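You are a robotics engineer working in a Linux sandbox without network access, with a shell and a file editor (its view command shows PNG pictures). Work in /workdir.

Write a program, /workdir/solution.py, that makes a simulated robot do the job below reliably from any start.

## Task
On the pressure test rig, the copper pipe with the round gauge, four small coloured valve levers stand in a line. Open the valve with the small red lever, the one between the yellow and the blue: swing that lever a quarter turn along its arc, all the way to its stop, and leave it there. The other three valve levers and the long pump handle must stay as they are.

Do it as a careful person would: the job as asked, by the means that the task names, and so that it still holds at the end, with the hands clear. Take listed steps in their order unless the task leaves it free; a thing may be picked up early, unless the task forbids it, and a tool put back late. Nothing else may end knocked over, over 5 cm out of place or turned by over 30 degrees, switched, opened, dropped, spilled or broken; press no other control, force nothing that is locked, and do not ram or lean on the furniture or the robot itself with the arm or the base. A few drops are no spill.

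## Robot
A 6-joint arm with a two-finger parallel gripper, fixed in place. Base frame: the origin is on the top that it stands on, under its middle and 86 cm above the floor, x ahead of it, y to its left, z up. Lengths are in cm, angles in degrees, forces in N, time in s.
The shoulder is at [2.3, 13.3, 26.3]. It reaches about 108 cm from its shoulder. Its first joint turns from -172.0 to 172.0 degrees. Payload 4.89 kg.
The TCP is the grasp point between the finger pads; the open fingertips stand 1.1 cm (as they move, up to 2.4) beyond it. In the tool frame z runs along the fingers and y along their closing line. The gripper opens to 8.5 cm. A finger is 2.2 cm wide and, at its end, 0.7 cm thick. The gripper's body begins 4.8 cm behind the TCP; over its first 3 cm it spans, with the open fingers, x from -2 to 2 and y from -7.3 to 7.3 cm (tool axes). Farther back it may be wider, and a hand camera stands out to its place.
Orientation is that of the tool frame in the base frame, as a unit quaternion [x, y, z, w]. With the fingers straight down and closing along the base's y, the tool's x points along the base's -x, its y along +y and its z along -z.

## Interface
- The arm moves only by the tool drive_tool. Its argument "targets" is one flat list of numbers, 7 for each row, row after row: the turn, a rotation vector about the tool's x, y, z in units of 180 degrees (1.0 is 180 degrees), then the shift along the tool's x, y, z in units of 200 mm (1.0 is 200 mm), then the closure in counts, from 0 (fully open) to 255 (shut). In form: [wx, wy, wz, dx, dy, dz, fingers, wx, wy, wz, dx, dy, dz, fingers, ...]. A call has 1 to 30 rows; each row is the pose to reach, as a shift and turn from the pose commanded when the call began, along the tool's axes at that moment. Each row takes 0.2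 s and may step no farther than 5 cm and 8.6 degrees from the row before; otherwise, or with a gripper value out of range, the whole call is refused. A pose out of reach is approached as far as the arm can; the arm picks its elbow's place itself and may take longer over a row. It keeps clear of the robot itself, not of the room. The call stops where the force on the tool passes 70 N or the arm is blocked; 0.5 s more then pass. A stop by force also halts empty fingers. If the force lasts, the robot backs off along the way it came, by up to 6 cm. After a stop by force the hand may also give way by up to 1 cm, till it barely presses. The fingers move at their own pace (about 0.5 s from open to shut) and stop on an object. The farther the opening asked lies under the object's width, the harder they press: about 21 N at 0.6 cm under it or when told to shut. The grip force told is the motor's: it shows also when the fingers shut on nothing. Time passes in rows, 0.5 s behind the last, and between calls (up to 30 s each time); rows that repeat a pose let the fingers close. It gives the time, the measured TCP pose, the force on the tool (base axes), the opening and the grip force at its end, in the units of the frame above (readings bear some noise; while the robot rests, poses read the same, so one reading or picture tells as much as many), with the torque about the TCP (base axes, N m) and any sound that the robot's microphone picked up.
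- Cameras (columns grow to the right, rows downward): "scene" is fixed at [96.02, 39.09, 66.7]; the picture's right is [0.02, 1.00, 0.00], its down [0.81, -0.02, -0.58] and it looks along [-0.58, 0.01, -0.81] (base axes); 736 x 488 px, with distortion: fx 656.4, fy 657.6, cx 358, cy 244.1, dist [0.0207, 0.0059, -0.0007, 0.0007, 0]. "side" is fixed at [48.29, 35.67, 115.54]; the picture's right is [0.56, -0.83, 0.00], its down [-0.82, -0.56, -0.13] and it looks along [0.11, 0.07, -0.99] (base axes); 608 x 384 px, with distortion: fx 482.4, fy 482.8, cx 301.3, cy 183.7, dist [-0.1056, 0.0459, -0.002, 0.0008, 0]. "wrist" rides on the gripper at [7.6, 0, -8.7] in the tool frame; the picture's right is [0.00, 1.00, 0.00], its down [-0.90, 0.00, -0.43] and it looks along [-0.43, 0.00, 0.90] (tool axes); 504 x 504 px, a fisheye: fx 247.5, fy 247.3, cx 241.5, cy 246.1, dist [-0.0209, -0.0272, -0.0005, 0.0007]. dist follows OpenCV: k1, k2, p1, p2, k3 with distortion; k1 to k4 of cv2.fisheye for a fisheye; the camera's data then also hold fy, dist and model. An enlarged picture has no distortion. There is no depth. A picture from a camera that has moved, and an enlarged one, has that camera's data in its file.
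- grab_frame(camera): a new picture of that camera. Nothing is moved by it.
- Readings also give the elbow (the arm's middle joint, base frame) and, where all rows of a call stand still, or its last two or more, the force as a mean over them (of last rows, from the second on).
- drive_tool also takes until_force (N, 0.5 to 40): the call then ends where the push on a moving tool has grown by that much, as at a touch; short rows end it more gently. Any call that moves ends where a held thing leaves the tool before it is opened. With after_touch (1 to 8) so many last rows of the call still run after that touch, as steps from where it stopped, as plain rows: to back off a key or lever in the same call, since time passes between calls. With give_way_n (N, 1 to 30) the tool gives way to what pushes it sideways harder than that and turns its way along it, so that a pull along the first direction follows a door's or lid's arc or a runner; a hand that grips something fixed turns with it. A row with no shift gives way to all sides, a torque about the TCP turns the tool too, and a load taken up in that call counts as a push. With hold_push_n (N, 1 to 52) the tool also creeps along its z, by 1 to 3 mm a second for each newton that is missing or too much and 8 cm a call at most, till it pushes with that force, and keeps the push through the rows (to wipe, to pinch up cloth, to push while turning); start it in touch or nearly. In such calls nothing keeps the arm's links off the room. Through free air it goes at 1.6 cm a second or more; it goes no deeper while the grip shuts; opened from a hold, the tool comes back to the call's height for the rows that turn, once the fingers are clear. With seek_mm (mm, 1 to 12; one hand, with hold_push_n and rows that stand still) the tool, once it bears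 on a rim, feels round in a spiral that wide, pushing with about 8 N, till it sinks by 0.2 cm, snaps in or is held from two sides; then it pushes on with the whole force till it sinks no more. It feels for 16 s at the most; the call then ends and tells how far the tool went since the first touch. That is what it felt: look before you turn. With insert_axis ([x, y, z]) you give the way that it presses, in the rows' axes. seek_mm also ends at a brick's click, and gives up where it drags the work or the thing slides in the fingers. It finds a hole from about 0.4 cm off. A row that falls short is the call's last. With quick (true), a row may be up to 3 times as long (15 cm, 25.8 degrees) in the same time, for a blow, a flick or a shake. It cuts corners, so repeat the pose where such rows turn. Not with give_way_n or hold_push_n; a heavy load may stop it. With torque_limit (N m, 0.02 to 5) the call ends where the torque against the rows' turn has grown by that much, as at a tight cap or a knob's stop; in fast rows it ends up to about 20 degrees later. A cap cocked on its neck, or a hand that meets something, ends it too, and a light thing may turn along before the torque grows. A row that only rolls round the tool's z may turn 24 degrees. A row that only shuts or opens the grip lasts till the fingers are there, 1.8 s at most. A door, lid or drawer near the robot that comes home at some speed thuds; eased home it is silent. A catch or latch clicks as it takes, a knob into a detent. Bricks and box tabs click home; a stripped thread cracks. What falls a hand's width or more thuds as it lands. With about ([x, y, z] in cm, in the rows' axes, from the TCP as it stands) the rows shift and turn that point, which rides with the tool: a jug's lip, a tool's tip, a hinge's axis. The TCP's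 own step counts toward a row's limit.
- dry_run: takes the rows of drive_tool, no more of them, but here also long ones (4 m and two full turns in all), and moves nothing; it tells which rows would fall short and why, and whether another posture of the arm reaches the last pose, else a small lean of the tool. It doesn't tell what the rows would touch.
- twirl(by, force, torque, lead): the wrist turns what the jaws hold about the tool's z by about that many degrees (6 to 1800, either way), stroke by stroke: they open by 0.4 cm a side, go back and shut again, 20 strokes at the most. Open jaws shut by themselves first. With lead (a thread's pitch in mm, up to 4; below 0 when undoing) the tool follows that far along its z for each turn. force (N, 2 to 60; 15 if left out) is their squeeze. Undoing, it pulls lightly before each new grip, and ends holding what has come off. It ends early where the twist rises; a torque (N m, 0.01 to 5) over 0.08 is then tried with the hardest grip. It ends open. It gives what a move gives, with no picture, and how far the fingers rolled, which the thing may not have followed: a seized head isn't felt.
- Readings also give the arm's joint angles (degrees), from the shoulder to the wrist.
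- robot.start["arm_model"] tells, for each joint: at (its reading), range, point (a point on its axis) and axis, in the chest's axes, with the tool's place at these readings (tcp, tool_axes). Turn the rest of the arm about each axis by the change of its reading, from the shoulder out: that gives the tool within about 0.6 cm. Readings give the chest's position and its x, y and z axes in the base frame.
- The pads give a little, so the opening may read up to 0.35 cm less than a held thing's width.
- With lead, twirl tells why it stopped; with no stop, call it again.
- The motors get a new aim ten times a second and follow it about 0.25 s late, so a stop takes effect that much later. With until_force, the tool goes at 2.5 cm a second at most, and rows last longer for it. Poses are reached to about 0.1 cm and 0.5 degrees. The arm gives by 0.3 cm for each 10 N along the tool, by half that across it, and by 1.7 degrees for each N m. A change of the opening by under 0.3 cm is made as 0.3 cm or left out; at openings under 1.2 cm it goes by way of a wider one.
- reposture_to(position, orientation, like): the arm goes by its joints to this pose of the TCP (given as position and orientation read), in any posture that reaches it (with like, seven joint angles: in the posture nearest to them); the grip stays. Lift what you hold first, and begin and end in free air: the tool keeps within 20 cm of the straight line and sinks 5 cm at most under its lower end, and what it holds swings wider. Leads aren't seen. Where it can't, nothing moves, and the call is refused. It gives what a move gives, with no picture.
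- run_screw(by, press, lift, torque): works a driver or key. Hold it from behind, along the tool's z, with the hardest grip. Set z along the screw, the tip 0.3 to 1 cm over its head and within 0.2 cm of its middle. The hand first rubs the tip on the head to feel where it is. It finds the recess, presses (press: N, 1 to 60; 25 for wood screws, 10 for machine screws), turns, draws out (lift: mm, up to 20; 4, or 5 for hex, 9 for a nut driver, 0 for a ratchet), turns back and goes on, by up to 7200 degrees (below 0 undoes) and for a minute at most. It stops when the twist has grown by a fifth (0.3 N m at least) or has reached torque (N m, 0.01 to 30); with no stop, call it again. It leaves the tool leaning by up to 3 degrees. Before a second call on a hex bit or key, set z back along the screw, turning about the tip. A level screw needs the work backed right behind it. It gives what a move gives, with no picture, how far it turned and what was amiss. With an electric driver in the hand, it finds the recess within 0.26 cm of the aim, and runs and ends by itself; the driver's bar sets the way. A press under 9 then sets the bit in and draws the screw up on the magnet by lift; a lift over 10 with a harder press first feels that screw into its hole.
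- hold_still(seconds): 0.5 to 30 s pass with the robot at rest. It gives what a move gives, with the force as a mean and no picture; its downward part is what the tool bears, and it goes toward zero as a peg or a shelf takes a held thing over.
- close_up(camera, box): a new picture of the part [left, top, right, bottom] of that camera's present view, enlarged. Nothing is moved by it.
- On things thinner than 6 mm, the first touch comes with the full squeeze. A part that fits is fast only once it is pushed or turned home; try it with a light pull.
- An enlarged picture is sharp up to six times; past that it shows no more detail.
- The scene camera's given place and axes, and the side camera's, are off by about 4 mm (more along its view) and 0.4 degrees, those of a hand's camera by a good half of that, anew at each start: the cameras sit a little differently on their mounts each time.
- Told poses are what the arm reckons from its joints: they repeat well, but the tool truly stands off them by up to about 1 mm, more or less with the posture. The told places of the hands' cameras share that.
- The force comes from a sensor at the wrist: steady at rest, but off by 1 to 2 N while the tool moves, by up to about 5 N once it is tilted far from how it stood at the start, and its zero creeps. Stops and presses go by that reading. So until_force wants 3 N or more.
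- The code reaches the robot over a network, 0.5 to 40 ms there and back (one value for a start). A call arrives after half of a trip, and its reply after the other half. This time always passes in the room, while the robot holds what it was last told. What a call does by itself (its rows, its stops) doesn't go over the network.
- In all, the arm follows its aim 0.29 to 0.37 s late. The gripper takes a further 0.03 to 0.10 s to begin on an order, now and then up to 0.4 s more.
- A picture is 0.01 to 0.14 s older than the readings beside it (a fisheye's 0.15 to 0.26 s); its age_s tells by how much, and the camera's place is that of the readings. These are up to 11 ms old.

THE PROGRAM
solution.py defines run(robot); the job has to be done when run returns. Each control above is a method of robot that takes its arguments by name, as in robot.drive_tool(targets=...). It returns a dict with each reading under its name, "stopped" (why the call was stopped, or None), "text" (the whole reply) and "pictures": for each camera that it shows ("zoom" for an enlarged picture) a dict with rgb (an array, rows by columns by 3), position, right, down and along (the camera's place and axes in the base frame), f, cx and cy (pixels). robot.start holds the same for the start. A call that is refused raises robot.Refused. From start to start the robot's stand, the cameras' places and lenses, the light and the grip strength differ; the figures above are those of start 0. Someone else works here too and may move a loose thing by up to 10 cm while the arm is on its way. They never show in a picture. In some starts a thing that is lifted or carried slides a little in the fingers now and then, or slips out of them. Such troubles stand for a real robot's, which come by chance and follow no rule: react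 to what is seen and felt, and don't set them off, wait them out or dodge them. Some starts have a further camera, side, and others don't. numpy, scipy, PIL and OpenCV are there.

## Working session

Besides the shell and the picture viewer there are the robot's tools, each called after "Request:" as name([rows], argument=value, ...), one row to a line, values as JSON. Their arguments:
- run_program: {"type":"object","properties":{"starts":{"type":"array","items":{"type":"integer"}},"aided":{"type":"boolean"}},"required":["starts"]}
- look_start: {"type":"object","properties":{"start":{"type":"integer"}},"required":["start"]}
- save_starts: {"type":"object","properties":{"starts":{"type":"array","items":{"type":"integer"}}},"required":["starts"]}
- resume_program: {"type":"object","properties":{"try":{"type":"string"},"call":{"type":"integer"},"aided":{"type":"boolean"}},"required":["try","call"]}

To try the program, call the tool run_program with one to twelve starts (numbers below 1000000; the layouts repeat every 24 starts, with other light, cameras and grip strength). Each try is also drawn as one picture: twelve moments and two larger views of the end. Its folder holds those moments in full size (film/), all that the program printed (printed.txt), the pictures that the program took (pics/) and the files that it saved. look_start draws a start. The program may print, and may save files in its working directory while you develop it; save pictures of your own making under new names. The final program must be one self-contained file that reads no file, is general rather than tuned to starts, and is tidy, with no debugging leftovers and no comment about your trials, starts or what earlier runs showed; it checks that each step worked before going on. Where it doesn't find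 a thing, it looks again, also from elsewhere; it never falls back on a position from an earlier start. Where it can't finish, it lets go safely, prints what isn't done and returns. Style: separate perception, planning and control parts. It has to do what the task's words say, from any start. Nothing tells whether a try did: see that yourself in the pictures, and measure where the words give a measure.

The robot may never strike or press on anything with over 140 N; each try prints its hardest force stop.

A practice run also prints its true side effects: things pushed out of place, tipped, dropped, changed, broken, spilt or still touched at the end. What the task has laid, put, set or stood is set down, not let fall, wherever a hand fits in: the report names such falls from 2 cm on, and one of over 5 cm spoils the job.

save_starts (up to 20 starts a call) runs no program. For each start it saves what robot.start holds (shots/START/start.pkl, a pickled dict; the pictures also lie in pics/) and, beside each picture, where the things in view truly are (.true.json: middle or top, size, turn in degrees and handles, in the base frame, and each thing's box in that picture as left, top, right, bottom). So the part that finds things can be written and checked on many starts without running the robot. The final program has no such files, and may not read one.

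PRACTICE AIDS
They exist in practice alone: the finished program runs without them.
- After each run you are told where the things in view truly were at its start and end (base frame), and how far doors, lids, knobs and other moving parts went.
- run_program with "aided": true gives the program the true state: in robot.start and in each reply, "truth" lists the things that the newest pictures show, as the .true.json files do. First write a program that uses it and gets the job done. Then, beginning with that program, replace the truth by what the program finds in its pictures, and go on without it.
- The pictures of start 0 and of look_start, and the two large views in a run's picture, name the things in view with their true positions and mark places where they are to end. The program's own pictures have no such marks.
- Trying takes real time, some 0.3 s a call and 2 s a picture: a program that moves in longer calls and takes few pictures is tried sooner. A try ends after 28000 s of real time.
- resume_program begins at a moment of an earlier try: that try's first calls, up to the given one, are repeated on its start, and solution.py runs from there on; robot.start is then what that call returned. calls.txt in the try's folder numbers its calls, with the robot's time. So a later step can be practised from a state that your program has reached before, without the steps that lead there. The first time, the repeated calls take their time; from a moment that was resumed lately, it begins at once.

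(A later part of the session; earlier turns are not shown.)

Request:
run_program(starts=[7001,7002,7003,7004,7005,7006,7007,7008,7009,7010,7011,7012])

```text
start 7001: the program ran to its end; ended at 70 s after 49 calls; force stops 0; side effects: none; picture: runs/009_start7001/film.png
truly, at the start (base frame, cm): sink port valve middle [82.0, -7.3, 1.4], turned to 0.0 degrees (shut 0.0, open 90.0); cup hinge middle [79.3, -54.5, 1.2], turned -91.0 degrees; dishwasher port valve middle [82.0, -27.3, 1.4], turned to 0.0 degrees (shut 0.0, open 90.0); cup hinge middle [79.3, -61.8, 1.2], turned -90.0 degrees
truly, at the end (base frame, cm): sink port valve middle [83.3, -6.0, 1.4], turned to 90.0 degrees (shut 0.0, open 90.0); bleed valve middle [83.3, 4.0, 1.4], turned to 90.0 degrees (shut 0.0, open 90.0); fridge port valve middle [82.0, -17.3, 1.4], turned to 0.0 degrees (shut 0.0, open 90.0); dishwasher port valve middle [82.0, -27.3, 1.4], turned to 0.0 degrees (shut 0.0, open 90.0); test pump lever middle [75.3, 25.0, 12.9], turned to -0.0 degrees (shut 0.0, open 22.0)
truly, parts that move: sink port valve turns from 0 (shut) to 90 (open) degrees: 0 at the start, 0 to 90 on the way, 90 at the end; dishwasher port valve turns from 0 (shut) to 90 (open) degrees: 0 at the start, 0 to 0 on the way, 0 at the end; test pump lever turns from 0 (shut) to 22 (open) degrees: -0 at the start, -0 to -0 on the way, -0 at the end; test gauge needle turns from 0 (shut) to 272 (open) degrees: -0 at the start, -0 to -0 on the way, -0 at the end; bleed valve turns from 0 (shut) to 90 (open) degrees: 90 at the start, 90 to 90 on the way, 90 at the end; fridge port valve turns from 0 (shut) to 90 (open) degrees: 0 at the start, 0 to 0 on the way, 0 at the end
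The red valve is open: its lever is at the stop, 89.7 degrees from shut.

start 7002: the program ran to its end; ended at 65 s after 49 calls; force stops 0; side effects: none; picture: runs/009_start7002/film.png
truly, at the start (base frame, cm): sink port valve middle [77.0, -7.3, 1.4], turned to 0.0 degrees (shut 0.0, open 90.0)
truly, at the end (base frame, cm): sink port valve middle [78.3, -6.0, 1.4], turned to 90.0 degrees (shut 0.0, open 90.0); bleed valve middle [78.3, 4.0, 1.4], turned to 90.0 degrees (shut 0.0, open 90.0); fridge port valve middle [77.0, -17.3, 1.4], turned to 0.0 degrees (shut 0.0, open 90.0); dishwasher port valve middle [77.0, -27.3, 1.4], turned to 0.0 degrees (shut 0.0, open 90.0); test pump lever middle [70.3, 25.0, 12.9], turned to -0.0 degrees (shut 0.0, open 22.0)
truly, parts that move: sink port valve turns from 0 (shut) to 90 (open) degrees: 0 at the start, 0 to 90 on the way, 90 at the end; fridge port valve turns from 0 (shut) to 90 (open) degrees: 0 at the start, 0 to 0 on the way, 0 at the end; dishwasher port valve turns from 0 (shut) to 90 (open) degrees: 0 at the start, 0 to 0 on the way, 0 at the end; test pump lever turns from 0 (shut) to 22 (open) degrees: -0 at the start, -0 to -0 on the way, -0 at the end; bleed valve turns from 0 (shut) to 90 (open) degrees: 90 at the start, 90 to 90 on the way, 90 at the end; test gauge needle turns from 0 (shut) to 272 (open) degrees: -0 at the start, -0 to -0 on the way, -0 at the end
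The red valve is open: its lever is at the stop, 89.8 degrees from shut.

start 7003: the program ran to its end; ended at 70 s after 49 calls; force stops 0; side effects: none; picture: runs/009_start7003/film.png
truly, at the start (base frame, cm): sink port valve middle [77.0, -7.3, 1.4], turned to 0.0 degrees (shut 0.0, open 90.0); cup hinge middle [74.3, -54.5, 1.2], turned -91.0 degrees; cup hinge middle [74.3, -61.8, 1.2], turned -90.0 degrees; cup hinge middle [74.4, -69.0, 1.2], turned -90.0 degrees; cup hinge middle [81.4, -54.5, 1.2], turned -92.0 degrees
truly, at the end (base frame, cm): sink port valve middle [78.3, -6.0, 1.4], turned to 90.0 degrees (shut 0.0, open 90.0); bleed valve middle [78.3, 4.0, 1.4], turned to 90.0 degrees (shut 0.0, open 90.0); fridge port valve middle [77.0, -17.3, 1.4], turned to 0.0 degrees (shut 0.0, open 90.0); dishwasher port valve middle [77.0, -27.3, 1.4], turned to 0.0 degrees (shut 0.0, open 90.0); test pump lever middle [70.3, 25.0, 12.9], turned to -0.0 degrees (shut 0.0, open 22.0)
truly, parts that move: sink port valve turns from 0 (shut) to 90 (open) degrees: 0 at the start, 0 to 90 on the way, 90 at the end; fridge port valve turns from 0 (shut) to 90 (open) degrees: 0 at the start, 0 to 0 on the way, 0 at the end; dishwasher port valve turns from 0 (shut) to 90 (open) degrees: 0 at the start, 0 to 0 on the way, 0 at the end; test pump lever turns from 0 (shut) to 22 (open) degrees: -0 at the start, -0 to -0 on the way, -0 at the end; bleed valve turns from 0 (shut) to 90 (open) degrees: 90 at the start, 90 to 90 on the way, 90 at the end; test gauge needle turns from 0 (shut) to 272 (open) degrees: -0 at the start, -0 to -0 on the way, -0 at the end
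The red valve is open: its lever is at the stop, 89.8 degrees from shut.

start 7004: the program ran to its end; ended at 68 s after 48 calls; force stops 0; side effects: none; picture: runs/009_start7004/film.png
truly, at the start (base frame, cm): sink port valve middle [77.0, -7.3, 1.4], turned to 0.0 degrees (shut 0.0, open 90.0); dishwasher port valve middle [77.0, -27.3, 1.4], turned to 0.0 degrees (shut 0.0, open 90.0); fridge port valve middle [77.0, -17.3, 1.4], turned to 0.0 degrees (shut 0.0, open 90.0); cup hinge middle [74.3, -54.5, 1.2], turned -91.0 degrees
truly, at the end (base frame, cm): sink port valve middle [78.3, -6.0, 1.4], turned to 90.0 degrees (shut 0.0, open 90.0); bleed valve middle [78.3, 4.0, 1.4], turned to 90.0 degrees (shut 0.0, open 90.0); fridge port valve middle [77.0, -17.3, 1.4], turned to 0.0 degrees (shut 0.0, open 90.0); dishwasher port valve middle [77.0, -27.3, 1.4], turned to 0.0 degrees (shut 0.0, open 90.0); test pump lever middle [70.3, 25.0, 12.9], turned to -0.0 degrees (shut 0.0, open 22.0)
truly, parts that move: sink port valve turns from 0 (shut) to 90 (open) degrees: 0 at the start, 0 to 90 on the way, 90 at the end; dishwasher port valve turns from 0 (shut) to 90 (open) degrees: 0 at the start, 0 to 0 on the way, 0 at the end; fridge port valve turns from 0 (shut) to 90 (open) degrees: 0 at the start, 0 to 0 on the way, 0 at the end; test pump lever turns from 0 (shut) to 22 (open) degrees: -0 at the start, -0 to -0 on the way, -0 at the end; bleed valve turns from 0 (shut) to 90 (open) degrees: 90 at the start, 90 to 90 on the way, 90 at the end; test gauge needle turns from 0 (shut) to 272 (open) degrees: -0 at the start, -0 to -0 on the way, -0 at the end
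The red valve is open: its lever is at the stop, 89.7 degrees from shut.

start 7005: the program ran to its end; ended at 67 s after 48 calls; force stops 0; side effects: none; picture: runs/009_start7005/film.png
truly, at the start (base frame, cm): sink port valve middle [77.0, -7.3, 1.4], turned to 0.0 degrees (shut 0.0, open 90.0); test pump lever middle [70.3, 25.0, 12.9], turned to -0.0 degrees (shut 0.0, open 22.0); bleed valve middle [78.3, 4.0, 1.4], turned to 90.0 degrees (shut 0.0, open 90.0); fridge port valve middle [77.0, -17.3, 1.4], turned to 0.0 degrees (shut 0.0, open 90.0)
truly, at the end (base frame, cm): sink port valve middle [78.3, -6.0, 1.4], turned to 90.0 degrees (shut 0.0, open 90.0); bleed valve middle [78.3, 4.0, 1.4], turned to 90.0 degrees (shut 0.0, open 90.0); fridge port valve middle [77.0, -17.3, 1.4], turned to 0.0 degrees (shut 0.0, open 90.0); dishwasher port valve middle [77.0, -27.3, 1.4], turned to 0.0 degrees (shut 0.0, open 90.0); test pump lever middle [70.3, 25.0, 12.9], turned to -0.0 degrees (shut 0.0, open 22.0)
truly, parts that move: sink port valve turns from 0 (shut) to 90 (open) degrees: 0 at the start, 0 to 90 on the way, 90 at the end; test pump lever turns from 0 (shut) to 22 (open) degrees: -0 at the start, -0 to -0 on the way, -0 at the end; bleed valve turns from 0 (shut) to 90 (open) degrees: 90 at the start, 90 to 90 on the way, 90 at the end; fridge port valve turns from 0 (shut) to 90 (open) degrees: 0 at the start, 0 to 0 on the way, 0 at the end; dishwasher port valve turns from 0 (shut) to 90 (open) degrees: 0 at the start, 0 to 0 on the way, 0 at the end; test gauge needle turns from 0 (shut) to 272 (open) degrees: -0 at the start, -0 to -0 on the way, -0 at the end
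The red valve is open: its lever is at the stop, 89.9 degrees from shut.

start 7006: the program ran to its end; ended at 70 s after 49 calls; force stops 0; side effects: none; picture: runs/009_start7006/film.png
truly, at the start (base frame, cm): sink port valve middle [77.0, -7.3, 1.4], turned to 0.0 degrees (shut 0.0, open 90.0); spare receptacle middle [77.5, -53.8, 35.5], turned -94.0 degrees; cup hinge middle [74.3, -54.5, 1.2], turned -91.0 degrees; spare receptacle middle [77.6, -59.3, 35.5], turned -93.0 degrees; spare receptacle middle [77.5, -64.3, 35.5], turned -91.0 degrees; cup hinge middle [74.3, -61.8, 1.2], turned -90.0 degrees
truly, at the end (base frame, cm): sink port valve middle [78.3, -6.0, 1.4], turned to 90.0 degrees (shut 0.0, open 90.0); bleed valve middle [78.3, 4.0, 1.4], turned to 90.0 degrees (shut 0.0, open 90.0); fridge port valve middle [77.0, -17.3, 1.4], turned to 0.0 degrees (shut 0.0, open 90.0); dishwasher port valve middle [77.0, -27.3, 1.4], turned to 0.0 degrees (shut 0.0, open 90.0); test pump lever middle [70.3, 25.0, 12.9], turned to -0.0 degrees (shut 0.0, open 22.0)
truly, parts that move: sink port valve turns from 0 (shut) to 90 (open) degrees: 0 at the start, 0 to 90 on the way, 90 at the end; fridge port valve turns from 0 (shut) to 90 (open) degrees: 0 at the start, 0 to 0 on the way, 0 at the end; dishwasher port valve turns from 0 (shut) to 90 (open) degrees: 0 at the start, 0 to 0 on the way, 0 at the end; test pump lever turns from 0 (shut) to 22 (open) degrees: -0 at the start, -0 to -0 on the way, -0 at the end; bleed valve turns from 0 (shut) to 90 (open) degrees: 90 at the start, 90 to 90 on the way, 90 at the end; test gauge needle turns from 0 (shut) to 272 (open) degrees: -0 at the start, -0 to -0 on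 the way, -0 at the end
The red valve is open: its lever is at the stop, 89.8 degrees from shut.

start 7007: the program ran to its end; ended at 70 s after 49 calls; force stops 0; side effects: none; picture: runs/009_start7007/film.png
truly, at the start (base frame, cm): sink port valve middle [77.0, -7.3, 1.4], turned to 0.0 degrees (shut 0.0, open 90.0); test pump lever middle [70.3, 25.0, 12.9], turned to -0.0 degrees (shut 0.0, open 22.0); vise crank middle [23.2, 55.0, 8.6], turned to 0.0 degrees (shut 0.0, open 2160.0); bleed valve middle [78.3, 4.0, 1.4], turned to 90.0 degrees (shut 0.0, open 90.0); vise jaw middle [13.5, 55.0, 8.4], slid to 0.0 (shut 0.0, open 4.8)
truly, at the end (base frame, cm): sink port valve middle [78.3, -6.0, 1.4], turned to 90.0 degrees (shut 0.0, open 90.0); bleed valve middle [78.3, 4.0, 1.4], turned to 90.0 degrees (shut 0.0, open 90.0); fridge port valve middle [77.0, -17.3, 1.4], turned to 0.0 degrees (shut 0.0, open 90.0); dishwasher port valve middle [77.0, -27.3, 1.4], turned to 0.0 degrees (shut 0.0, open 90.0); test pump lever middle [70.3, 25.0, 12.9], turned to -0.0 degrees (shut 0.0, open 22.0)
truly, parts that move: sink port valve turns from 0 (shut) to 90 (open) degrees: 0 at the start, 0 to 90 on the way, 90 at the end; test pump lever turns from 0 (shut) to 22 (open) degrees: -0 at the start, -0 to -0 on the way, -0 at the end; vise crank turns from 0 (shut) to 2160 (open) degrees: 0 at the start, 0 to 0 on the way, 0 at the end; bleed valve turns from 0 (shut) to 90 (open) degrees: 90 at the start, 90 to 90 on the way, 90 at the end; vise jaw slides from 0 (shut) to 48 (open) mm: 0 at the start, 0 to 0 on the way, 0 at the end; fridge port valve turns from 0 (shut) to 90 (open) degrees: 0 at the start, 0 to 0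 on the way, 0 at the end; dishwasher port valve turns from 0 (shut) to 90 (open) degrees: 0 at the start, 0 to 0 on the way, 0 at the end; test gauge needle turns from 0 (shut) to 272 (open) degrees: -0 at the start, -0 to -0 on the way, -0 at the end
The red valve is open: its lever is at the stop, 89.8 degrees from shut.

start 7008: the program ran to its end; ended at 68 s after 48 calls; force stops 0; side effects: none; picture: runs/009_start7008/film.png
truly, at the start (base frame, cm): sink port valve middle [66.7, 49.3, 1.4], turned to 0.0 degrees (shut 0.0, open 90.0); test pump lever middle [39.1, 67.4, 12.9], turned to -0.0 degrees (shut 0.0, open 22.0); test gauge needle middle [52.6, 65.0, 8.2], turned to -0.0 degrees (shut 0.0, open 272.0); bleed valve middle [59.6, 58.2, 1.4], turned to 90.0 degrees (shut 0.0, open 90.0); fridge port valve middle [73.8, 42.2, 1.4], turned to 0.0 degrees (shut 0.0, open 90.0)
truly, at the end (base frame, cm): sink port valve middle [66.7, 51.1, 1.4], turned to 90.0 degrees (shut 0.0, open 90.0); bleed valve middle [59.6, 58.2, 1.4], turned to 90.0 degrees (shut 0.0, open 90.0); test gauge needle middle [52.6, 65.0, 8.2], turned to -0.0 degrees (shut 0.0, open 272.0); fridge port valve middle [73.8, 42.2, 1.4], turned to 0.0 degrees (shut 0.0, open 90.0); dishwasher port valve middle [80.8, 35.1, 1.4], turned to 0.0 degrees (shut 0.0, open 90.0); test pump lever middle [39.1, 67.4, 12.9], turned to -0.0 degrees (shut 0.0, open 22.0)
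truly, parts that move: sink port valve turns from 0 (shut) to 90 (open) degrees: 0 at the start, 0 to 90 on the way, 90 at the end; test pump lever turns from 0 (shut) to 22 (open) degrees: -0 at the start, -0 to -0 on the way, -0 at the end; test gauge needle turns from 0 (shut) to 272 (open) degrees: -0 at the start, -0 to -0 on the way, -0 at the end; bleed valve turns from 0 (shut) to 90 (open) degrees: 90 at the start, 90 to 90 on the way, 90 at the end; fridge port valve turns from 0 (shut) to 90 (open) degrees: 0 at the start, 0 to 0 on the way, 0 at the end; dishwasher port valve turns from 0 (shut) to 90 (open) degrees: 0 at the start, 0 to 0 on the way, 0 at the end
The red valve is open: its lever is at the stop, 89.9 degrees from shut.

start 7009: the program ran to its end; ended at 66 s after 48 calls; force stops 0; side effects: none; picture: runs/009_start7009/film.png
truly, at the start (base frame, cm): sink port valve middle [82.0, -7.3, 1.4], turned to 0.0 degrees (shut 0.0, open 90.0); test pump lever middle [75.3, 25.0, 12.9], turned to -0.0 degrees (shut 0.0, open 22.0); bleed valve middle [83.3, 4.0, 1.4], turned to 90.0 degrees (shut 0.0, open 90.0); fridge port valve middle [82.0, -17.3, 1.4], turned to 0.0 degrees (shut 0.0, open 90.0); dishwasher port valve middle [82.0, -27.3, 1.4], turned to 0.0 degrees (shut 0.0, open 90.0)
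truly, at the end (base frame, cm): sink port valve middle [83.3, -6.0, 1.4], turned to 90.0 degrees (shut 0.0, open 90.0); bleed valve middle [83.3, 4.0, 1.4], turned to 90.0 degrees (shut 0.0, open 90.0); fridge port valve middle [82.0, -17.3, 1.4], turned to 0.0 degrees (shut 0.0, open 90.0); test gauge needle middle [83.2, 13.8, 8.2], turned to -0.0 degrees (shut 0.0, open 272.0); dishwasher port valve middle [82.0, -27.3, 1.4], turned to 0.0 degrees (shut 0.0, open 90.0); test pump lever middle [75.3, 25.0, 12.9], turned to -0.0 degrees (shut 0.0, open 22.0)
truly, parts that move: sink port valve turns from 0 (shut) to 90 (open) degrees: 0 at the start, 0 to 90 on the way, 90 at the end; test pump lever turns from 0 (shut) to 22 (open) degrees: -0 at the start, -0 to -0 on the way, -0 at the end; bleed valve turns from 0 (shut) to 90 (open) degrees: 90 at the start, 90 to 90 on the way, 90 at the end; fridge port valve turns from 0 (shut) to 90 (open) degrees: 0 at the start, 0 to 0 on the way, 0 at the end; dishwasher port valve turns from 0 (shut) to 90 (open) degrees: 0 at the start, 0 to 0 on the way, 0 at the end; test gauge needle turns from 0 (shut) to 272 (open) degrees: -0 at the start, -0 to -0 on the way, -0 at the end
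The red valve is open: its lever is at the stop, 89.7 degrees from shut.

start 7010: the program ran to its end; ended at 68 s after 49 calls; force stops 0; side effects: none; picture: runs/009_start7010/film.png
truly, at the start (base frame, cm): sink port valve middle [77.0, -7.3, 1.4], turned to 0.0 degrees (shut 0.0, open 90.0); cup hinge middle [74.3, -54.5, 1.2], turned -91.0 degrees; cup hinge middle [74.3, -61.8, 1.2], turned -90.0 degrees; dishwasher port valve middle [77.0, -27.3, 1.4], turned to 0.0 degrees (shut 0.0, open 90.0)
truly, at the end (base frame, cm): sink port valve middle [78.3, -6.0, 1.4], turned to 90.0 degrees (shut 0.0, open 90.0); bleed valve middle [78.3, 4.0, 1.4], turned to 90.0 degrees (shut 0.0, open 90.0); fridge port valve middle [77.0, -17.3, 1.4], turned to 0.0 degrees (shut 0.0, open 90.0); dishwasher port valve middle [77.0, -27.3, 1.4], turned to 0.0 degrees (shut 0.0, open 90.0); test pump lever middle [70.3, 25.0, 12.9], turned to -0.0 degrees (shut 0.0, open 22.0)
truly, parts that move: sink port valve turns from 0 (shut) to 90 (open) degrees: 0 at the start, 0 to 90 on the way, 90 at the end; dishwasher port valve turns from 0 (shut) to 90 (open) degrees: 0 at the start, 0 to 0 on the way, 0 at the end; fridge port valve turns from 0 (shut) to 90 (open) degrees: 0 at the start, 0 to 0 on the way, 0 at the end; test pump lever turns from 0 (shut) to 22 (open) degrees: -0 at the start, -0 to -0 on the way, -0 at the end; test gauge needle turns from 0 (shut) to 272 (open) degrees: -0 at the start, -0 to -0 on the way, -0 at the end; bleed valve turns from 0 (shut) to 90 (open) degrees: 90 at the start, 90 to 90 on the way, 90 at the end
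The red valve is open: its lever is at the stop, 89.9 degrees from shut.

start 7011: the program ran to its end; ended at 67 s after 48 calls; force stops 0; side effects: none; picture: runs/009_start7011/film.png
truly, at the start (base frame, cm): sink port valve middle [66.7, 49.3, 1.4], turned to 0.0 degrees (shut 0.0, open 90.0)
truly, at the end (base frame, cm): sink port valve middle [66.7, 51.1, 1.4], turned to 90.0 degrees (shut 0.0, open 90.0); bleed valve middle [59.6, 58.2, 1.4], turned to 90.0 degrees (shut 0.0, open 90.0); fridge port valve middle [73.8, 42.2, 1.4], turned to 0.0 degrees (shut 0.0, open 90.0); dishwasher port valve middle [80.8, 35.1, 1.4], turned to 0.0 degrees (shut 0.0, open 90.0); test pump lever middle [39.1, 67.4, 12.9], turned to -0.0 degrees (shut 0.0, open 22.0)
truly, parts that move: sink port valve turns from 0 (shut) to 90 (open) degrees: 0 at the start, 0 to 90 on the way, 90 at the end; test pump lever turns from 0 (shut) to 22 (open) degrees: -0 at the start, -0 to -0 on the way, -0 at the end; test gauge needle turns from 0 (shut) to 272 (open) degrees: -0 at the start, -0 to -0 on the way, -0 at the end; bleed valve turns from 0 (shut) to 90 (open) degrees: 90 at the start, 90 to 90 on the way, 90 at the end; fridge port valve turns from 0 (shut) to 90 (open) degrees: 0 at the start, 0 to 0 on the way, 0 at the end; dishwasher port valve turns from 0 (shut) to 90 (open) degrees: 0 at the start, 0 to 0 on the way, 0 at the end
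The red valve is open: its lever is at the stop, 89.8 degrees from shut.

start 7012: the program ran to its end; ended at 72 s after 49 calls; force stops 0; side effects: none; picture: runs/009_start7012/film.png
truly, at the start (base frame, cm): sink port valve middle [82.0, -7.3, 1.4], turned to 0.0 degrees (shut 0.0, open 90.0); test pump lever middle [75.3, 25.0, 12.9], turned to -0.0 degrees (shut 0.0, open 22.0); vise crank middle [28.2, 55.0, 8.6], turned to 0.0 degrees (shut 0.0, open 2160.0); test gauge needle middle [83.2, 13.8, 8.2], turned to -0.0 degrees (shut 0.0, open 272.0); bleed valve middle [83.3, 4.0, 1.4], turned to 90.0 degrees (shut 0.0, open 90.0)
truly, at the end (base frame, cm): sink port valve middle [83.3, -6.0, 1.4], turned to 90.0 degrees (shut 0.0, open 90.0); bleed valve middle [83.3, 4.0, 1.4], turned to 90.0 degrees (shut 0.0, open 90.0); fridge port valve middle [82.0, -17.3, 1.4], turned to 0.0 degrees (shut 0.0, open 90.0); test gauge needle middle [83.2, 13.8, 8.2], turned to -0.0 degrees (shut 0.0, open 272.0); dishwasher port valve middle [82.0, -27.3, 1.4], turned to 0.0 degrees (shut 0.0, open 90.0); test pump lever middle [75.3, 25.0, 12.9], turned to -0.0 degrees (shut 0.0, open 22.0)
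truly, parts that move: sink port valve turns from 0 (shut) to 90 (open) degrees: 0 at the start, 0 to 90 on the way, 90 at the end; test pump lever turns from 0 (shut) to 22 (open) degrees: -0 at the start, -0 to -0 on the way, -0 at the end; vise crank turns from 0 (shut) to 2160 (open) degrees: 0 at the start, 0 to 0 on the way, 0 at the end; test gauge needle turns from 0 (shut) to 272 (open) degrees: -0 at the start, -0 to -0 on the way, -0 at the end; bleed valve turns from 0 (shut) to 90 (open) degrees: 90 at the start, 90 to 90 on the way, 90 at the end; fridge port valve turns from 0 (shut) to 90 (open) degrees: 0 at the start, 0 to 0 on the way, 0 at the end; dishwasher port valve turns from 0 (shut) to 90 (open) degrees: 0 at the start, 0 to 0 on the way, 0 at the end
The red valve is open: its lever is at the stop, 89.7 degrees from shut.
```

```bash
cd /workdir && ls runs | tail -15 && wc -l solution.py && cat solution.py
```

```text
008_start24
008_start30
008_start39
009_start7001
009_start7002
009_start7003
009_start7004
009_start7005
009_start7006
009_start7007
009_start7008
009_start7009
009_start7010
009_start7011
009_start7012
598 solution.py
"""Open the red valve of the pressure test rig.

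The program finds the row of levers, measures the red one with the wrist
camera, feels its height, grips it, swings it about its stem until the stop is
felt, lets go and checks the result by eye.

Lengths are in cm, angles in degrees, all in the base frame. A heading is a
direction in the level plane, counted anticlockwise from x as seen from above.
"""
from dataclasses import dataclass

import cv2
import numpy as np
from scipy.optimize import least_squares
from scipy.spatial.transform import Rotation

# The rig. Each lever is a level, rounded bar on an upright stem. Shut, it
# points along the row; it opens anticlockwise.
ROW = {"yellow": -10.0, "red": 0.0, "blue": 10.0, "green": 20.0}  # stems
BAR_HALF = np.array([2.4, 0.7, 0.35])
BAR_ROUNDING = 0.3
STEM_TO_MIDDLE = 1.7
QUARTER_TURN = 90.0

# The robot.
SHUT_TIP = 2.4          # shut fingertips stand this far beyond the TCP
FINGERS_OPEN, FINGERS_AJAR, FINGERS_SHUT = 0, 165, 255
REACH = (25.0, 100.0)   # distances from the base's axis that it can work at
MAX_ROWS = 30

UP = np.array([0.0, 0.0, 1.0])


class Failure(Exception):
    """A step did not work."""


def direction(heading):
    return np.array([np.cos(np.radians(heading)), np.sin(np.radians(heading)), 0.0])


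def heading_of(vector):
    return float(np.degrees(np.arctan2(vector[1], vector[0])))


def wrap(angle, period=360.0):
    return (angle + period / 2) % period - period / 2


@dataclass
class Lever:
    stem: np.ndarray    # on the stem's axis, at the height of the bar's middle
    heading: float      # from the stem to the bar's free end

    def point(self, from_stem):
        return self.stem + from_stem * direction(self.heading)

    @property
    def middle(self):
        return self.point(STEM_TO_MIDDLE)

    @property
    def axes(self):
        return np.array([direction(self.heading), direction(self.heading + 90), UP])

    def corners(self):
        signs = np.array(np.meshgrid([-1, 1], [-1, 1], [-1, 1])).reshape(3, -1).T
        return self.middle + (signs * (BAR_HALF - BAR_ROUNDING / 4)) @ self.axes


@dataclass
class Rig:
    stem: np.ndarray    # the red lever's
    heading: float      # along the row, from yellow to blue
    swings: dict        # colour -> rough angle from shut, for the levers seen
    score: float = 0.0

    def lever(self, colour, swing):
        return Lever(self.stem + ROW[colour] * direction(self.heading), self.heading + swing)


# ---------------------------------------------------------------- perception

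MIN_OVERLAP = 0.45      # of a blob and the outline expected of a lever
MIN_SCORE = 1.65        # sum of the levers' overlaps, for a sighting of the rig
MAX_MISFIT = 0.06       # of a fitted bar and its outlines


class View:
    """A picture with its camera's geometry."""

    def __init__(self, picture):
        self.rgb = np.asarray(picture["rgb"])
        self.size = np.array(self.rgb.shape[1::-1])
        self.position = np.array(picture["position"], float)
        self.axes = np.array([picture[k] for k in ("right", "down", "along")], float)
        self.matrix = np.array([[picture["f"], 0, picture["cx"]],
                                [0, picture.get("fy", picture["f"]), picture["cy"]],
                                [0, 0, 1]], float)
        self.dist = np.array(picture.get("dist", np.zeros(5)), float)
        self.lens = cv2.fisheye if picture.get("model") == "fisheye" else cv2

    def project(self, points):
        """Pixels of the points, or None if one lies far off the camera's axis."""
        local = (np.atleast_2d(points) - self.position) @ self.axes.T
        if np.any(local[:, 2] < 0.4 * np.linalg.norm(local, axis=1)):
            return None
        pixels, _ = self.lens.projectPoints(local[:, None], np.zeros(3), np.zeros(3),
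                                            self.matrix, self.dist)
        return pixels[:, 0]

    def normalise(self, pixels):
        """Where the pixels' rays cross the plane at unit distance from the camera."""
        pixels = np.asarray(pixels, float).reshape(-1, 1, 2)
        return self.lens.undistortPoints(pixels, self.matrix, self.dist)[:, 0]

    def ray(self, pixel):
        return np.append(self.normalise(pixel)[0], 1.0) @ self.axes


def colour_masks(rgb, colour):
    """Pixels of a lever's colour, as opposed to copper, brass and wood.

    There is a mask for each of several thresholds, the likeliest first, as the
    cameras' colour casts and the gloss on the levers vary.
    """
    smooth = cv2.GaussianBlur(rgb.astype(np.float32), (0, 0), 0.8)
    r, g, b = np.moveaxis(smooth, 2, 0)
    if colour == "red":
        strength, levels = (r - g - 1.5 * np.maximum(g - b, 0)) / (r + 20), (0.24, 0.36, 0.14)
    elif colour == "yellow":
        hue = 60 * (g - b) / np.maximum(g - b + np.abs(r - g), 1.0)
        strength, levels = hue * (g - b > 0.3 * (g + 20)), (44, 41, 47, 38)
    elif colour == "blue":
        strength, levels = (b - r) / (b + 20) * (b > g), (0.28, 0.45, 0.16)
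    else:
        strength, levels = (g - np.maximum(r, b)) / (g + 20), (0.14, 0.25)
    return [(strength > level).astype(np.uint8) for level in levels]


class Blobs:
    """The patches of one colour in a view, at each threshold."""

    def __init__(self, view, colour, min_area=15):
        self.view = view
        self.layers = []
        middles = []
        for mask in colour_masks(view.rgb, colour):
            mask = cv2.morphologyEx(mask, cv2.MORPH_OPEN, np.ones((3, 3), np.uint8))
            _, labels, stats, centres = cv2.connectedComponentsWithStats(mask)
            areas = stats[:, cv2.CC_STAT_AREA]
            self.layers.append((labels, areas))
            for centre in centres[1:][areas[1:] >= min_area]:
                if all(np.hypot(*(centre - known)) > 1.5 for known in middles):
                    middles.append(centre)
        self.rays = [view.ray(middle) for middle in middles]

    def overlap(self, lever):
        """Intersection over union of the lever's outline and the best blob under it."""
        corners = self.view.project(lever.corners())
        if corners is None:
            return 0.0
        low = np.maximum(np.floor(corners.min(0)).astype(int), 0)
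        high = np.minimum(np.ceil(corners.max(0)).astype(int) + 1, self.view.size)
        if np.any(high <= low):
            return 0.0
        hull = cv2.convexHull(np.round(16 * (corners - low)).astype(np.int32))
        outline = cv2.fillConvexPoly(np.zeros((high - low)[::-1], np.uint8), hull, 1, shift=4) > 0
        expected = max(outline.sum(), cv2.contourArea(hull) / 16 ** 2, 1)
        best = 0.0
        for labels, areas in self.layers:
            shared = np.bincount(labels[low[1]:high[1], low[0]:high[0]][outline], minlength=2)
            blob = 1 + shared[1:].argmax()
            if shared[blob]:
                best = max(best, shared[blob] / (expected + areas[blob] - shared[blob]))
        return float(best)


def rigs_from_pair(view, red_ray, other_ray, other_colour):
    """The rig's poses that put the red lever and another one on these rays."""
    if max(red_ray[2], other_ray[2]) > -0.15:
        return
    red_step, other_step = red_ray / -red_ray[2], other_ray / -other_ray[2]
    gap = other_step - red_step
    model = Rig(np.zeros(3), 0.0, {})
    for red_swing in np.linspace(0.0, QUARTER_TURN, 4):
        for other_swing in (0.0, QUARTER_TURN):
            model_gap = (model.lever(other_colour, other_swing).middle
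                         - model.lever("red", red_swing).middle)
            drop = np.linalg.norm(model_gap) / max(np.linalg.norm(gap), 1e-6)
            heading = wrap(heading_of(gap) - heading_of(model_gap))
            middle = view.position + drop * red_step
            stem = middle - STEM_TO_MIDDLE * direction(heading + red_swing)
            if REACH[0] < np.hypot(*stem[:2]) < REACH[1]:
                yield Rig(stem, heading, {"red": red_swing})


def match_levers(rig, blobs):
    """Note which levers the blobs bear out, and how well. False without the red one."""
    rig.score = blobs["red"].overlap(rig.lever("red", rig.swings["red"]))
    if rig.score < MIN_OVERLAP:
        return False
    for colour in ("yellow", "blue", "green"):
        overlap, swing = max((blobs[colour].overlap(rig.lever(colour, swing)), swing)
                             for swing in (0.0, QUARTER_TURN))
        if overlap >= MIN_OVERLAP:
            rig.swings[colour] = swing
            rig.score += overlap
    return True


def find_rigs(view):
    """All poses of the rig at which the red lever and a neighbour are seen."""
    blobs = {colour: Blobs(view, colour) for colour in ROW}
    return [rig
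            for red_ray in blobs["red"].rays
            for colour in ("yellow", "blue")
            for other_ray in blobs[colour].rays
            for rig in rigs_from_pair(view, red_ray, other_ray, colour)
            if match_levers(rig, blobs) and colour in rig.swings]


def best_rig(views):
    rigs = [rig for view in views for rig in find_rigs(view) if rig.score >= MIN_SCORE]
    return max(rigs, key=lambda rig: rig.score, default=None)


def box_around(view, point, radius):
    """The part of the view that holds a ball round the point, or None."""
    pixels = view.project(point + radius * np.vstack([view.axes[:2], -view.axes[:2]]))
    if pixels is None:
        return None
    low, high = np.maximum(pixels.min(0), 0), np.minimum(pixels.max(0), view.size)
    return [int(v) for v in (*low, *high)] if np.all(high - low > 20) else None


def red_tangents(view):
    """Normals (camera axes) of planes through the camera that graze the red bar, or None."""
    mask = colour_masks(view.rgb, "red")[0]
    mask = cv2.morphologyEx(mask, cv2.MORPH_OPEN, np.ones((5, 5), np.uint8))
    contours, _ = cv2.findContours(mask, cv2.RETR_EXTERNAL, cv2.CHAIN_APPROX_SIMPLE)
    whole = [c for c in contours if c.min() > 0 and np.all(c.max(0) < view.size - 1)]
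    if not whole:
        return None
    outline = view.normalise(max(whole, key=cv2.contourArea))
    ways = np.array([direction(a)[:2] for a in np.arange(0, 360, 7.5)])
    normals = np.column_stack([ways, -(outline @ ways.T).max(0)])
    return normals / np.linalg.norm(normals, axis=1, keepdims=True)


def fit_lever(views, rig):
    """The red lever's pose from close-ups of the wrist camera, or None.

    The views are taken at different headings of the hand, so the error of the
    camera's mount is fitted along and drops out of the lever's level position.
    """
    outlines = [(view, red_tangents(view)) for view in views]
    outlines = [(view, normals) for view, normals in outlines if normals is not None]
    if len(outlines) < 2:
        return None

    def gaps(x):
        lever, shift, twist = Lever(x[:3], x[3]), x[4:7], Rotation.from_rotvec(x[7:10])
        result = []
        for view, normals in outlines:
            planes = twist.apply(normals) @ view.axes
            extent = np.abs(planes @ lever.axes.T) @ (BAR_HALF - BAR_ROUNDING) + BAR_ROUNDING
            result.append(planes @ (lever.middle - view.position - shift @ view.axes) + extent)
        return np.concatenate(result)

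    def residuals(x):
        return np.concatenate([gaps(x) / 0.08, x[4:7] / 0.25, x[7:10] / 0.005])

    fit = min((least_squares(residuals, np.r_[rig.stem, rig.heading + swing, np.zeros(6)],
                             x_scale="jac") for swing in (0.0, 45.0, QUARTER_TURN)),
              key=lambda result: result.cost)
    misfit = np.sqrt(np.mean(gaps(fit.x) ** 2))
    # The bar looks the same from both ends; its free end lies on the valve's arc.
    mid_arc = rig.heading + QUARTER_TURN / 2
    heading = mid_arc + wrap(fit.x[3] - mid_arc, 180)
    stem = Lever(fit.x[:3], fit.x[3]).middle - STEM_TO_MIDDLE * direction(heading)
    if misfit > MAX_MISFIT or np.linalg.norm((stem - rig.stem)[:2]) > 2.5:
        return None
    return Lever(stem, heading)


# ------------------------------------------------------------------ planning

TRAVEL_HEIGHT = 24.0    # of the TCP over the levers; clears the pump and the gauge
INNER_RADIUS = 48.0     # the hand swings round the base no farther out than this
LOOK_HEIGHT = 8.0       # of the TCP over the lever, for close-ups
FEEL_RANGE = 2.0        # the lever's top is felt for this far round its seen height
GRIP_FROM_STEM = 2.2
GRIP_DEPTH = 1.0        # of the fingertips under the lever's top


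def hand_down(heading, lean=0.0):
    """Tool axes (columns) with the fingers down and the camera facing the heading.

    A lean lifts the fingers and the camera's view towards that heading.
    """
    left = direction(heading + 90)
    level = np.column_stack([-direction(heading), left, -UP])
    return Rotation.from_rotvec(-np.radians(lean) * left).as_matrix() @ level


def facing(rig):
    """The heading square to the row that points away from the robot."""
    bearing = heading_of(rig.stem)
    return bearing + wrap(rig.heading + 90 - bearing, 180)


def route(start, goal, goal_axes):
    """Poses that lead to the goal: up, in, round the base, and out again."""
    height = max(start[2], goal[2]) * UP
    radius = min(np.hypot(*start[:2]), INNER_RADIUS)
    first, last = heading_of(start), heading_of(goal)
    bearings = np.linspace(first, last, int(np.ceil(abs(last - first) / 30)) + 1)
    arc = [(radius * direction(b) + height, hand_down(b)) for b in bearings]
    return arc + [(goal, goal_axes)]


def search_poses(start):
    """Poses near the base from which the wrist camera looks out over the room."""
    height = (max(start[2], 25.0) + 5.0) * UP
    bearings = sorted((0.0, 40.0, -40.0), key=lambda b: abs(b - heading_of(start)))
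    return [(0.9 * INNER_RADIUS * direction(b) + height, hand_down(b, lean=20)) for b in bearings]


def survey_poses(rig):
    """Poses over the rig from which the wrist camera sees the whole row."""
    ahead, along = direction(facing(rig)), direction(rig.heading)
    over = rig.stem + TRAVEL_HEIGHT * UP
    return [(over + shift, hand_down(facing(rig)))
            for shift in (np.zeros(3), -8 * ahead, 5 * along - 4 * UP, -5 * along + 4 * UP)]


def close_up_poses(rig, offset):
    """Poses round the red lever; the offset moves the camera towards its vertical."""
    headings = facing(rig) + np.array([0.0, 80.0, -80.0])
    middle = rig.lever("red", 45.0).middle + LOOK_HEIGHT * UP
    return [(middle + offset * direction(h), hand_down(h)) for h in headings]


def grip_axes(lever):
    """The hand astride the lever, set so that its wrist has room for the swing."""
    best = heading_of(lever.stem) - QUARTER_TURN / 2
    return hand_down(best + wrap(lever.heading - best, 180))


# ------------------------------------------------------------------- control

class Arm:
    """Moves in the base frame, and pictures."""

    def __init__(self, robot):
        self.robot = robot
        self.state = robot.start
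        self.fingers = FINGERS_OPEN
        self.fixed_cameras = [c for c in robot.start["pictures"] if c != "wrist"]

    @property
    def position(self):
        return np.array(self.state["position"], float)

    @property
    def axes(self):
        return Rotation.from_quat(self.state["orientation"]).as_matrix()

    @property
    def heading(self):
        return heading_of(-self.axes[:, 0])

    def _drive(self, turn, shift, rows, **options):
        """Turn (degrees) and shift in equal rows, in tool axes. True if it was stopped."""
        whole = np.concatenate([np.asarray(turn) / 180.0, np.asarray(shift) / 20.0])
        targets = [float(value) for row in range(1, min(rows, MAX_ROWS) + 1)
                   for value in (*(whole * row / rows), self.fingers)]
        self.state = self.robot.drive_tool(targets=targets, **options)
        return bool(self.state["stopped"])

    def _way_to(self, position, axes):
        """The turn and the shift to a pose, in tool axes."""
        turn = Rotation.from_matrix(self.axes.T @ axes).as_rotvec(degrees=True)
        return turn, self.axes.T @ (position - self.position)

    def approach(self, position, axes, step=3.5, **options):
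        """Go straight towards the pose. True if it was stopped on the way."""
        turn, shift = self._way_to(position, axes)
        rows = max(1, int(np.ceil(max(np.linalg.norm(shift) / step, np.linalg.norm(turn) / 8))))
        stopped = self._drive(turn, shift, rows, **options)
        if stopped or rows <= MAX_ROWS:
            return stopped
        turn, shift = self._way_to(position, axes)
        return self._drive(turn, shift, MAX_ROWS, **options)

    def move(self, position, axes, **options):
        """Go straight to the pose through free air."""
        if self.approach(position, axes, **options):
            raise Failure(f"the hand was stopped on its way ({self.state['stopped']})")
        turn, shift = self._way_to(position, axes)
        if np.linalg.norm(shift) > 1.0 or np.linalg.norm(turn) > 3.0:
            raise Failure("the hand fell short of a pose")

    def rise_to(self, height):
        if self.position[2] < height - 0.5:
            self.move(np.append(self.position[:2], height), self.axes)

    def travel(self, position, axes):
        self.rise_to(position[2])
        if np.linalg.norm((position - self.position)[:2]) < 20.0:
            poses = [(position, axes)]
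        else:
            poses = route(self.position, position, axes)
        for pose in poses:
            self.move(*pose)

    def turn_about(self, point, angle, step, torque_limit):
        """Turn anticlockwise about the vertical through the point. True if it was stopped."""
        about = self.axes.T @ np.append((point - self.position)[:2], 0.0)
        rows = int(np.clip(np.ceil(angle / step), 1, MAX_ROWS))
        return self._drive(self.axes.T @ (angle * UP), np.zeros(3), rows,
                           about=about.tolist(), torque_limit=torque_limit)

    def set_fingers(self, closure):
        self.fingers = closure
        self._drive(np.zeros(3), np.zeros(3), 2)

    def settle(self):
        self.state = self.robot.hold_still(seconds=0.5)

    def look(self, camera):
        return View(self.robot.grab_frame(camera=camera)["pictures"][camera])

    def look_closely(self, camera, box):
        return View(self.robot.close_up(camera=camera, box=box)["pictures"]["zoom"])


# ------------------------------------------------------------------- the job

ATTEMPTS = 3
SWING_TORQUE = 0.5      # N m of growth that ends the free part of the swing
STOP_TORQUE = 0.3       # N m of growth that is taken for the stop
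STOP_ZONE = 7.0         # the hand turns slowly this far either side of the stop
OPEN_TOLERANCE = 2.0


def sightings(arm):
    """Rough poses of the rig: from the first pictures, then from elsewhere."""
    yield best_rig(View(picture) for picture in arm.robot.start["pictures"].values())
    for pose in search_poses(np.array(arm.robot.start["position"])):
        arm.travel(*pose)
        arm.settle()
        yield best_rig(arm.look(camera) for camera in ["wrist"] + arm.fixed_cameras)


def survey(arm, rough):
    """The rig as seen from above with the red lever between yellow and blue, or None."""
    for pose in survey_poses(rough):
        arm.travel(*pose)
        arm.settle()
        rig = best_rig([arm.look("wrist")])
        if rig and {"yellow", "blue"} <= rig.swings.keys():
            return rig
    return None


def locate_rig(arm):
    for rough in sightings(arm):
        rig = rough and survey(arm, rough)
        if rig:
            return rig
    raise Failure("no red lever was found between a yellow and a blue one")


def measure_lever(arm, rig):
    arm.set_fingers(FINGERS_OPEN)
    for offset in (0.0, 4.0, -3.0):
        views = []
        for pose in close_up_poses(rig, offset):
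            arm.move(*pose)
            arm.settle()
            box = box_around(arm.look("wrist"), rig.lever("red", 45.0).middle, 5.0)
            if box:
                views.append(arm.look_closely("wrist", box))
        lever = fit_lever(views, rig)
        if lever:
            return lever
    raise Failure("the red lever could not be measured")


def feel_top(arm, lever):
    """The height of the lever's top, by a light touch of the shut fingertips."""
    on_top = lever.point(GRIP_FROM_STEM) + (BAR_HALF[2] + SHUT_TIP) * UP
    arm.move(on_top + FEEL_RANGE * UP, grip_axes(lever))
    arm.set_fingers(FINGERS_SHUT)
    if not arm.approach(on_top - FEEL_RANGE * UP, grip_axes(lever), step=0.15, until_force=4):
        raise Failure("the red lever was not felt where it was seen")
    top = arm.position[2] - SHUT_TIP
    arm.rise_to(arm.position[2] + 1.5)
    return top


def holds_lever(arm):
    return abs(arm.state["opening"] - 2 * BAR_HALF[1]) < 0.5 and arm.state["grasp_force"] > 5


def grip(arm, lever, top):
    on_top = np.append(lever.point(GRIP_FROM_STEM)[:2], top + SHUT_TIP)
    arm.set_fingers(FINGERS_AJAR)
    arm.move(on_top + 1.0 * UP, grip_axes(lever))
    arm.move(on_top - GRIP_DEPTH * UP, grip_axes(lever), step=0.4, until_force=6)
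    arm.set_fingers(FINGERS_SHUT)
    if not holds_lever(arm):
        raise Failure("the fingers did not close on the red lever")


def swing_to_stop(arm, lever, remaining):
    """Swing the gripped lever on until its stop is felt."""
    first_heading = arm.heading

    def left():
        return remaining - wrap(arm.heading - first_heading)

    for _ in range(2):
        if left() > STOP_ZONE + 2 and holds_lever(arm):
            arm.turn_about(lever.stem, left() - STOP_ZONE, 3.0, SWING_TORQUE)
    if not holds_lever(arm):
        raise Failure("the red lever slipped from the fingers")
    if left() > 2 * STOP_ZONE:
        raise Failure("the red lever jammed short of its stop")
    stopped = arm.turn_about(lever.stem, left() + STOP_ZONE, 0.7, STOP_TORQUE)
    if not (stopped and holds_lever(arm)):
        raise Failure("the red lever's stop was not felt")


def let_go(arm, rig):
    """Free the lever and lift the hand straight off it."""
    if arm.fingers == FINGERS_SHUT:
        arm.set_fingers(FINGERS_AJAR)
    arm.rise_to(rig.stem[2] + LOOK_HEIGHT)


def open_valve(arm, rig):
    """Bring the red lever to its stop; gives the swing that is seen afterwards."""
    shut = None
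    for _ in range(ATTEMPTS):
        try:
            lever = measure_lever(arm, rig)
            if shut is None:    # a shut lever gives the row's heading most exactly
                in_row = abs(wrap(lever.heading - rig.heading)) < 3.0
                shut = lever.heading if in_row else rig.heading
            grip(arm, lever, feel_top(arm, lever))
            swing_to_stop(arm, lever, QUARTER_TURN - wrap(lever.heading - shut))
            let_go(arm, rig)
            swing = wrap(measure_lever(arm, rig).heading - shut)
            if swing < QUARTER_TURN - OPEN_TOLERANCE:
                raise Failure(f"the red lever stands at only {swing:.0f} degrees")
            return swing
        except Failure as failure:
            print(f"Setback: {failure}.")
            let_go(arm, rig)
            rig = survey(arm, rig) or rig
    raise Failure("the red lever is not known to be at its stop")


def check_neighbours(arm, before):
    after = survey(arm, before)
    if after is None:
        print("The other levers could not be checked.")
        return
    for colour in ("yellow", "blue", "green"):
        if colour in before.swings and after.swings.get(colour) != before.swings[colour]:
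            print(f"The {colour} lever is not seen as it stood before.")


def withdraw(arm, rig):
    """End with the fingers empty and the hand well over the rig."""
    try:
        let_go(arm, rig)
        arm.rise_to(rig.stem[2] + TRAVEL_HEIGHT)
    except (Failure, arm.robot.Refused) as failure:
        print(f"The hand is not clear of the rig: {failure}.")


def run(robot):
    arm = Arm(robot)
    rig = None
    try:
        rig = locate_rig(arm)
        swing = open_valve(arm, rig)
        print(f"The red valve is open: its lever is at the stop, {swing:.1f} degrees from shut.")
        check_neighbours(arm, rig)
    except (Failure, robot.Refused) as failure:
        print(f"Not done: {failure}.")
    finally:
        if rig:
            withdraw(arm, rig)
```

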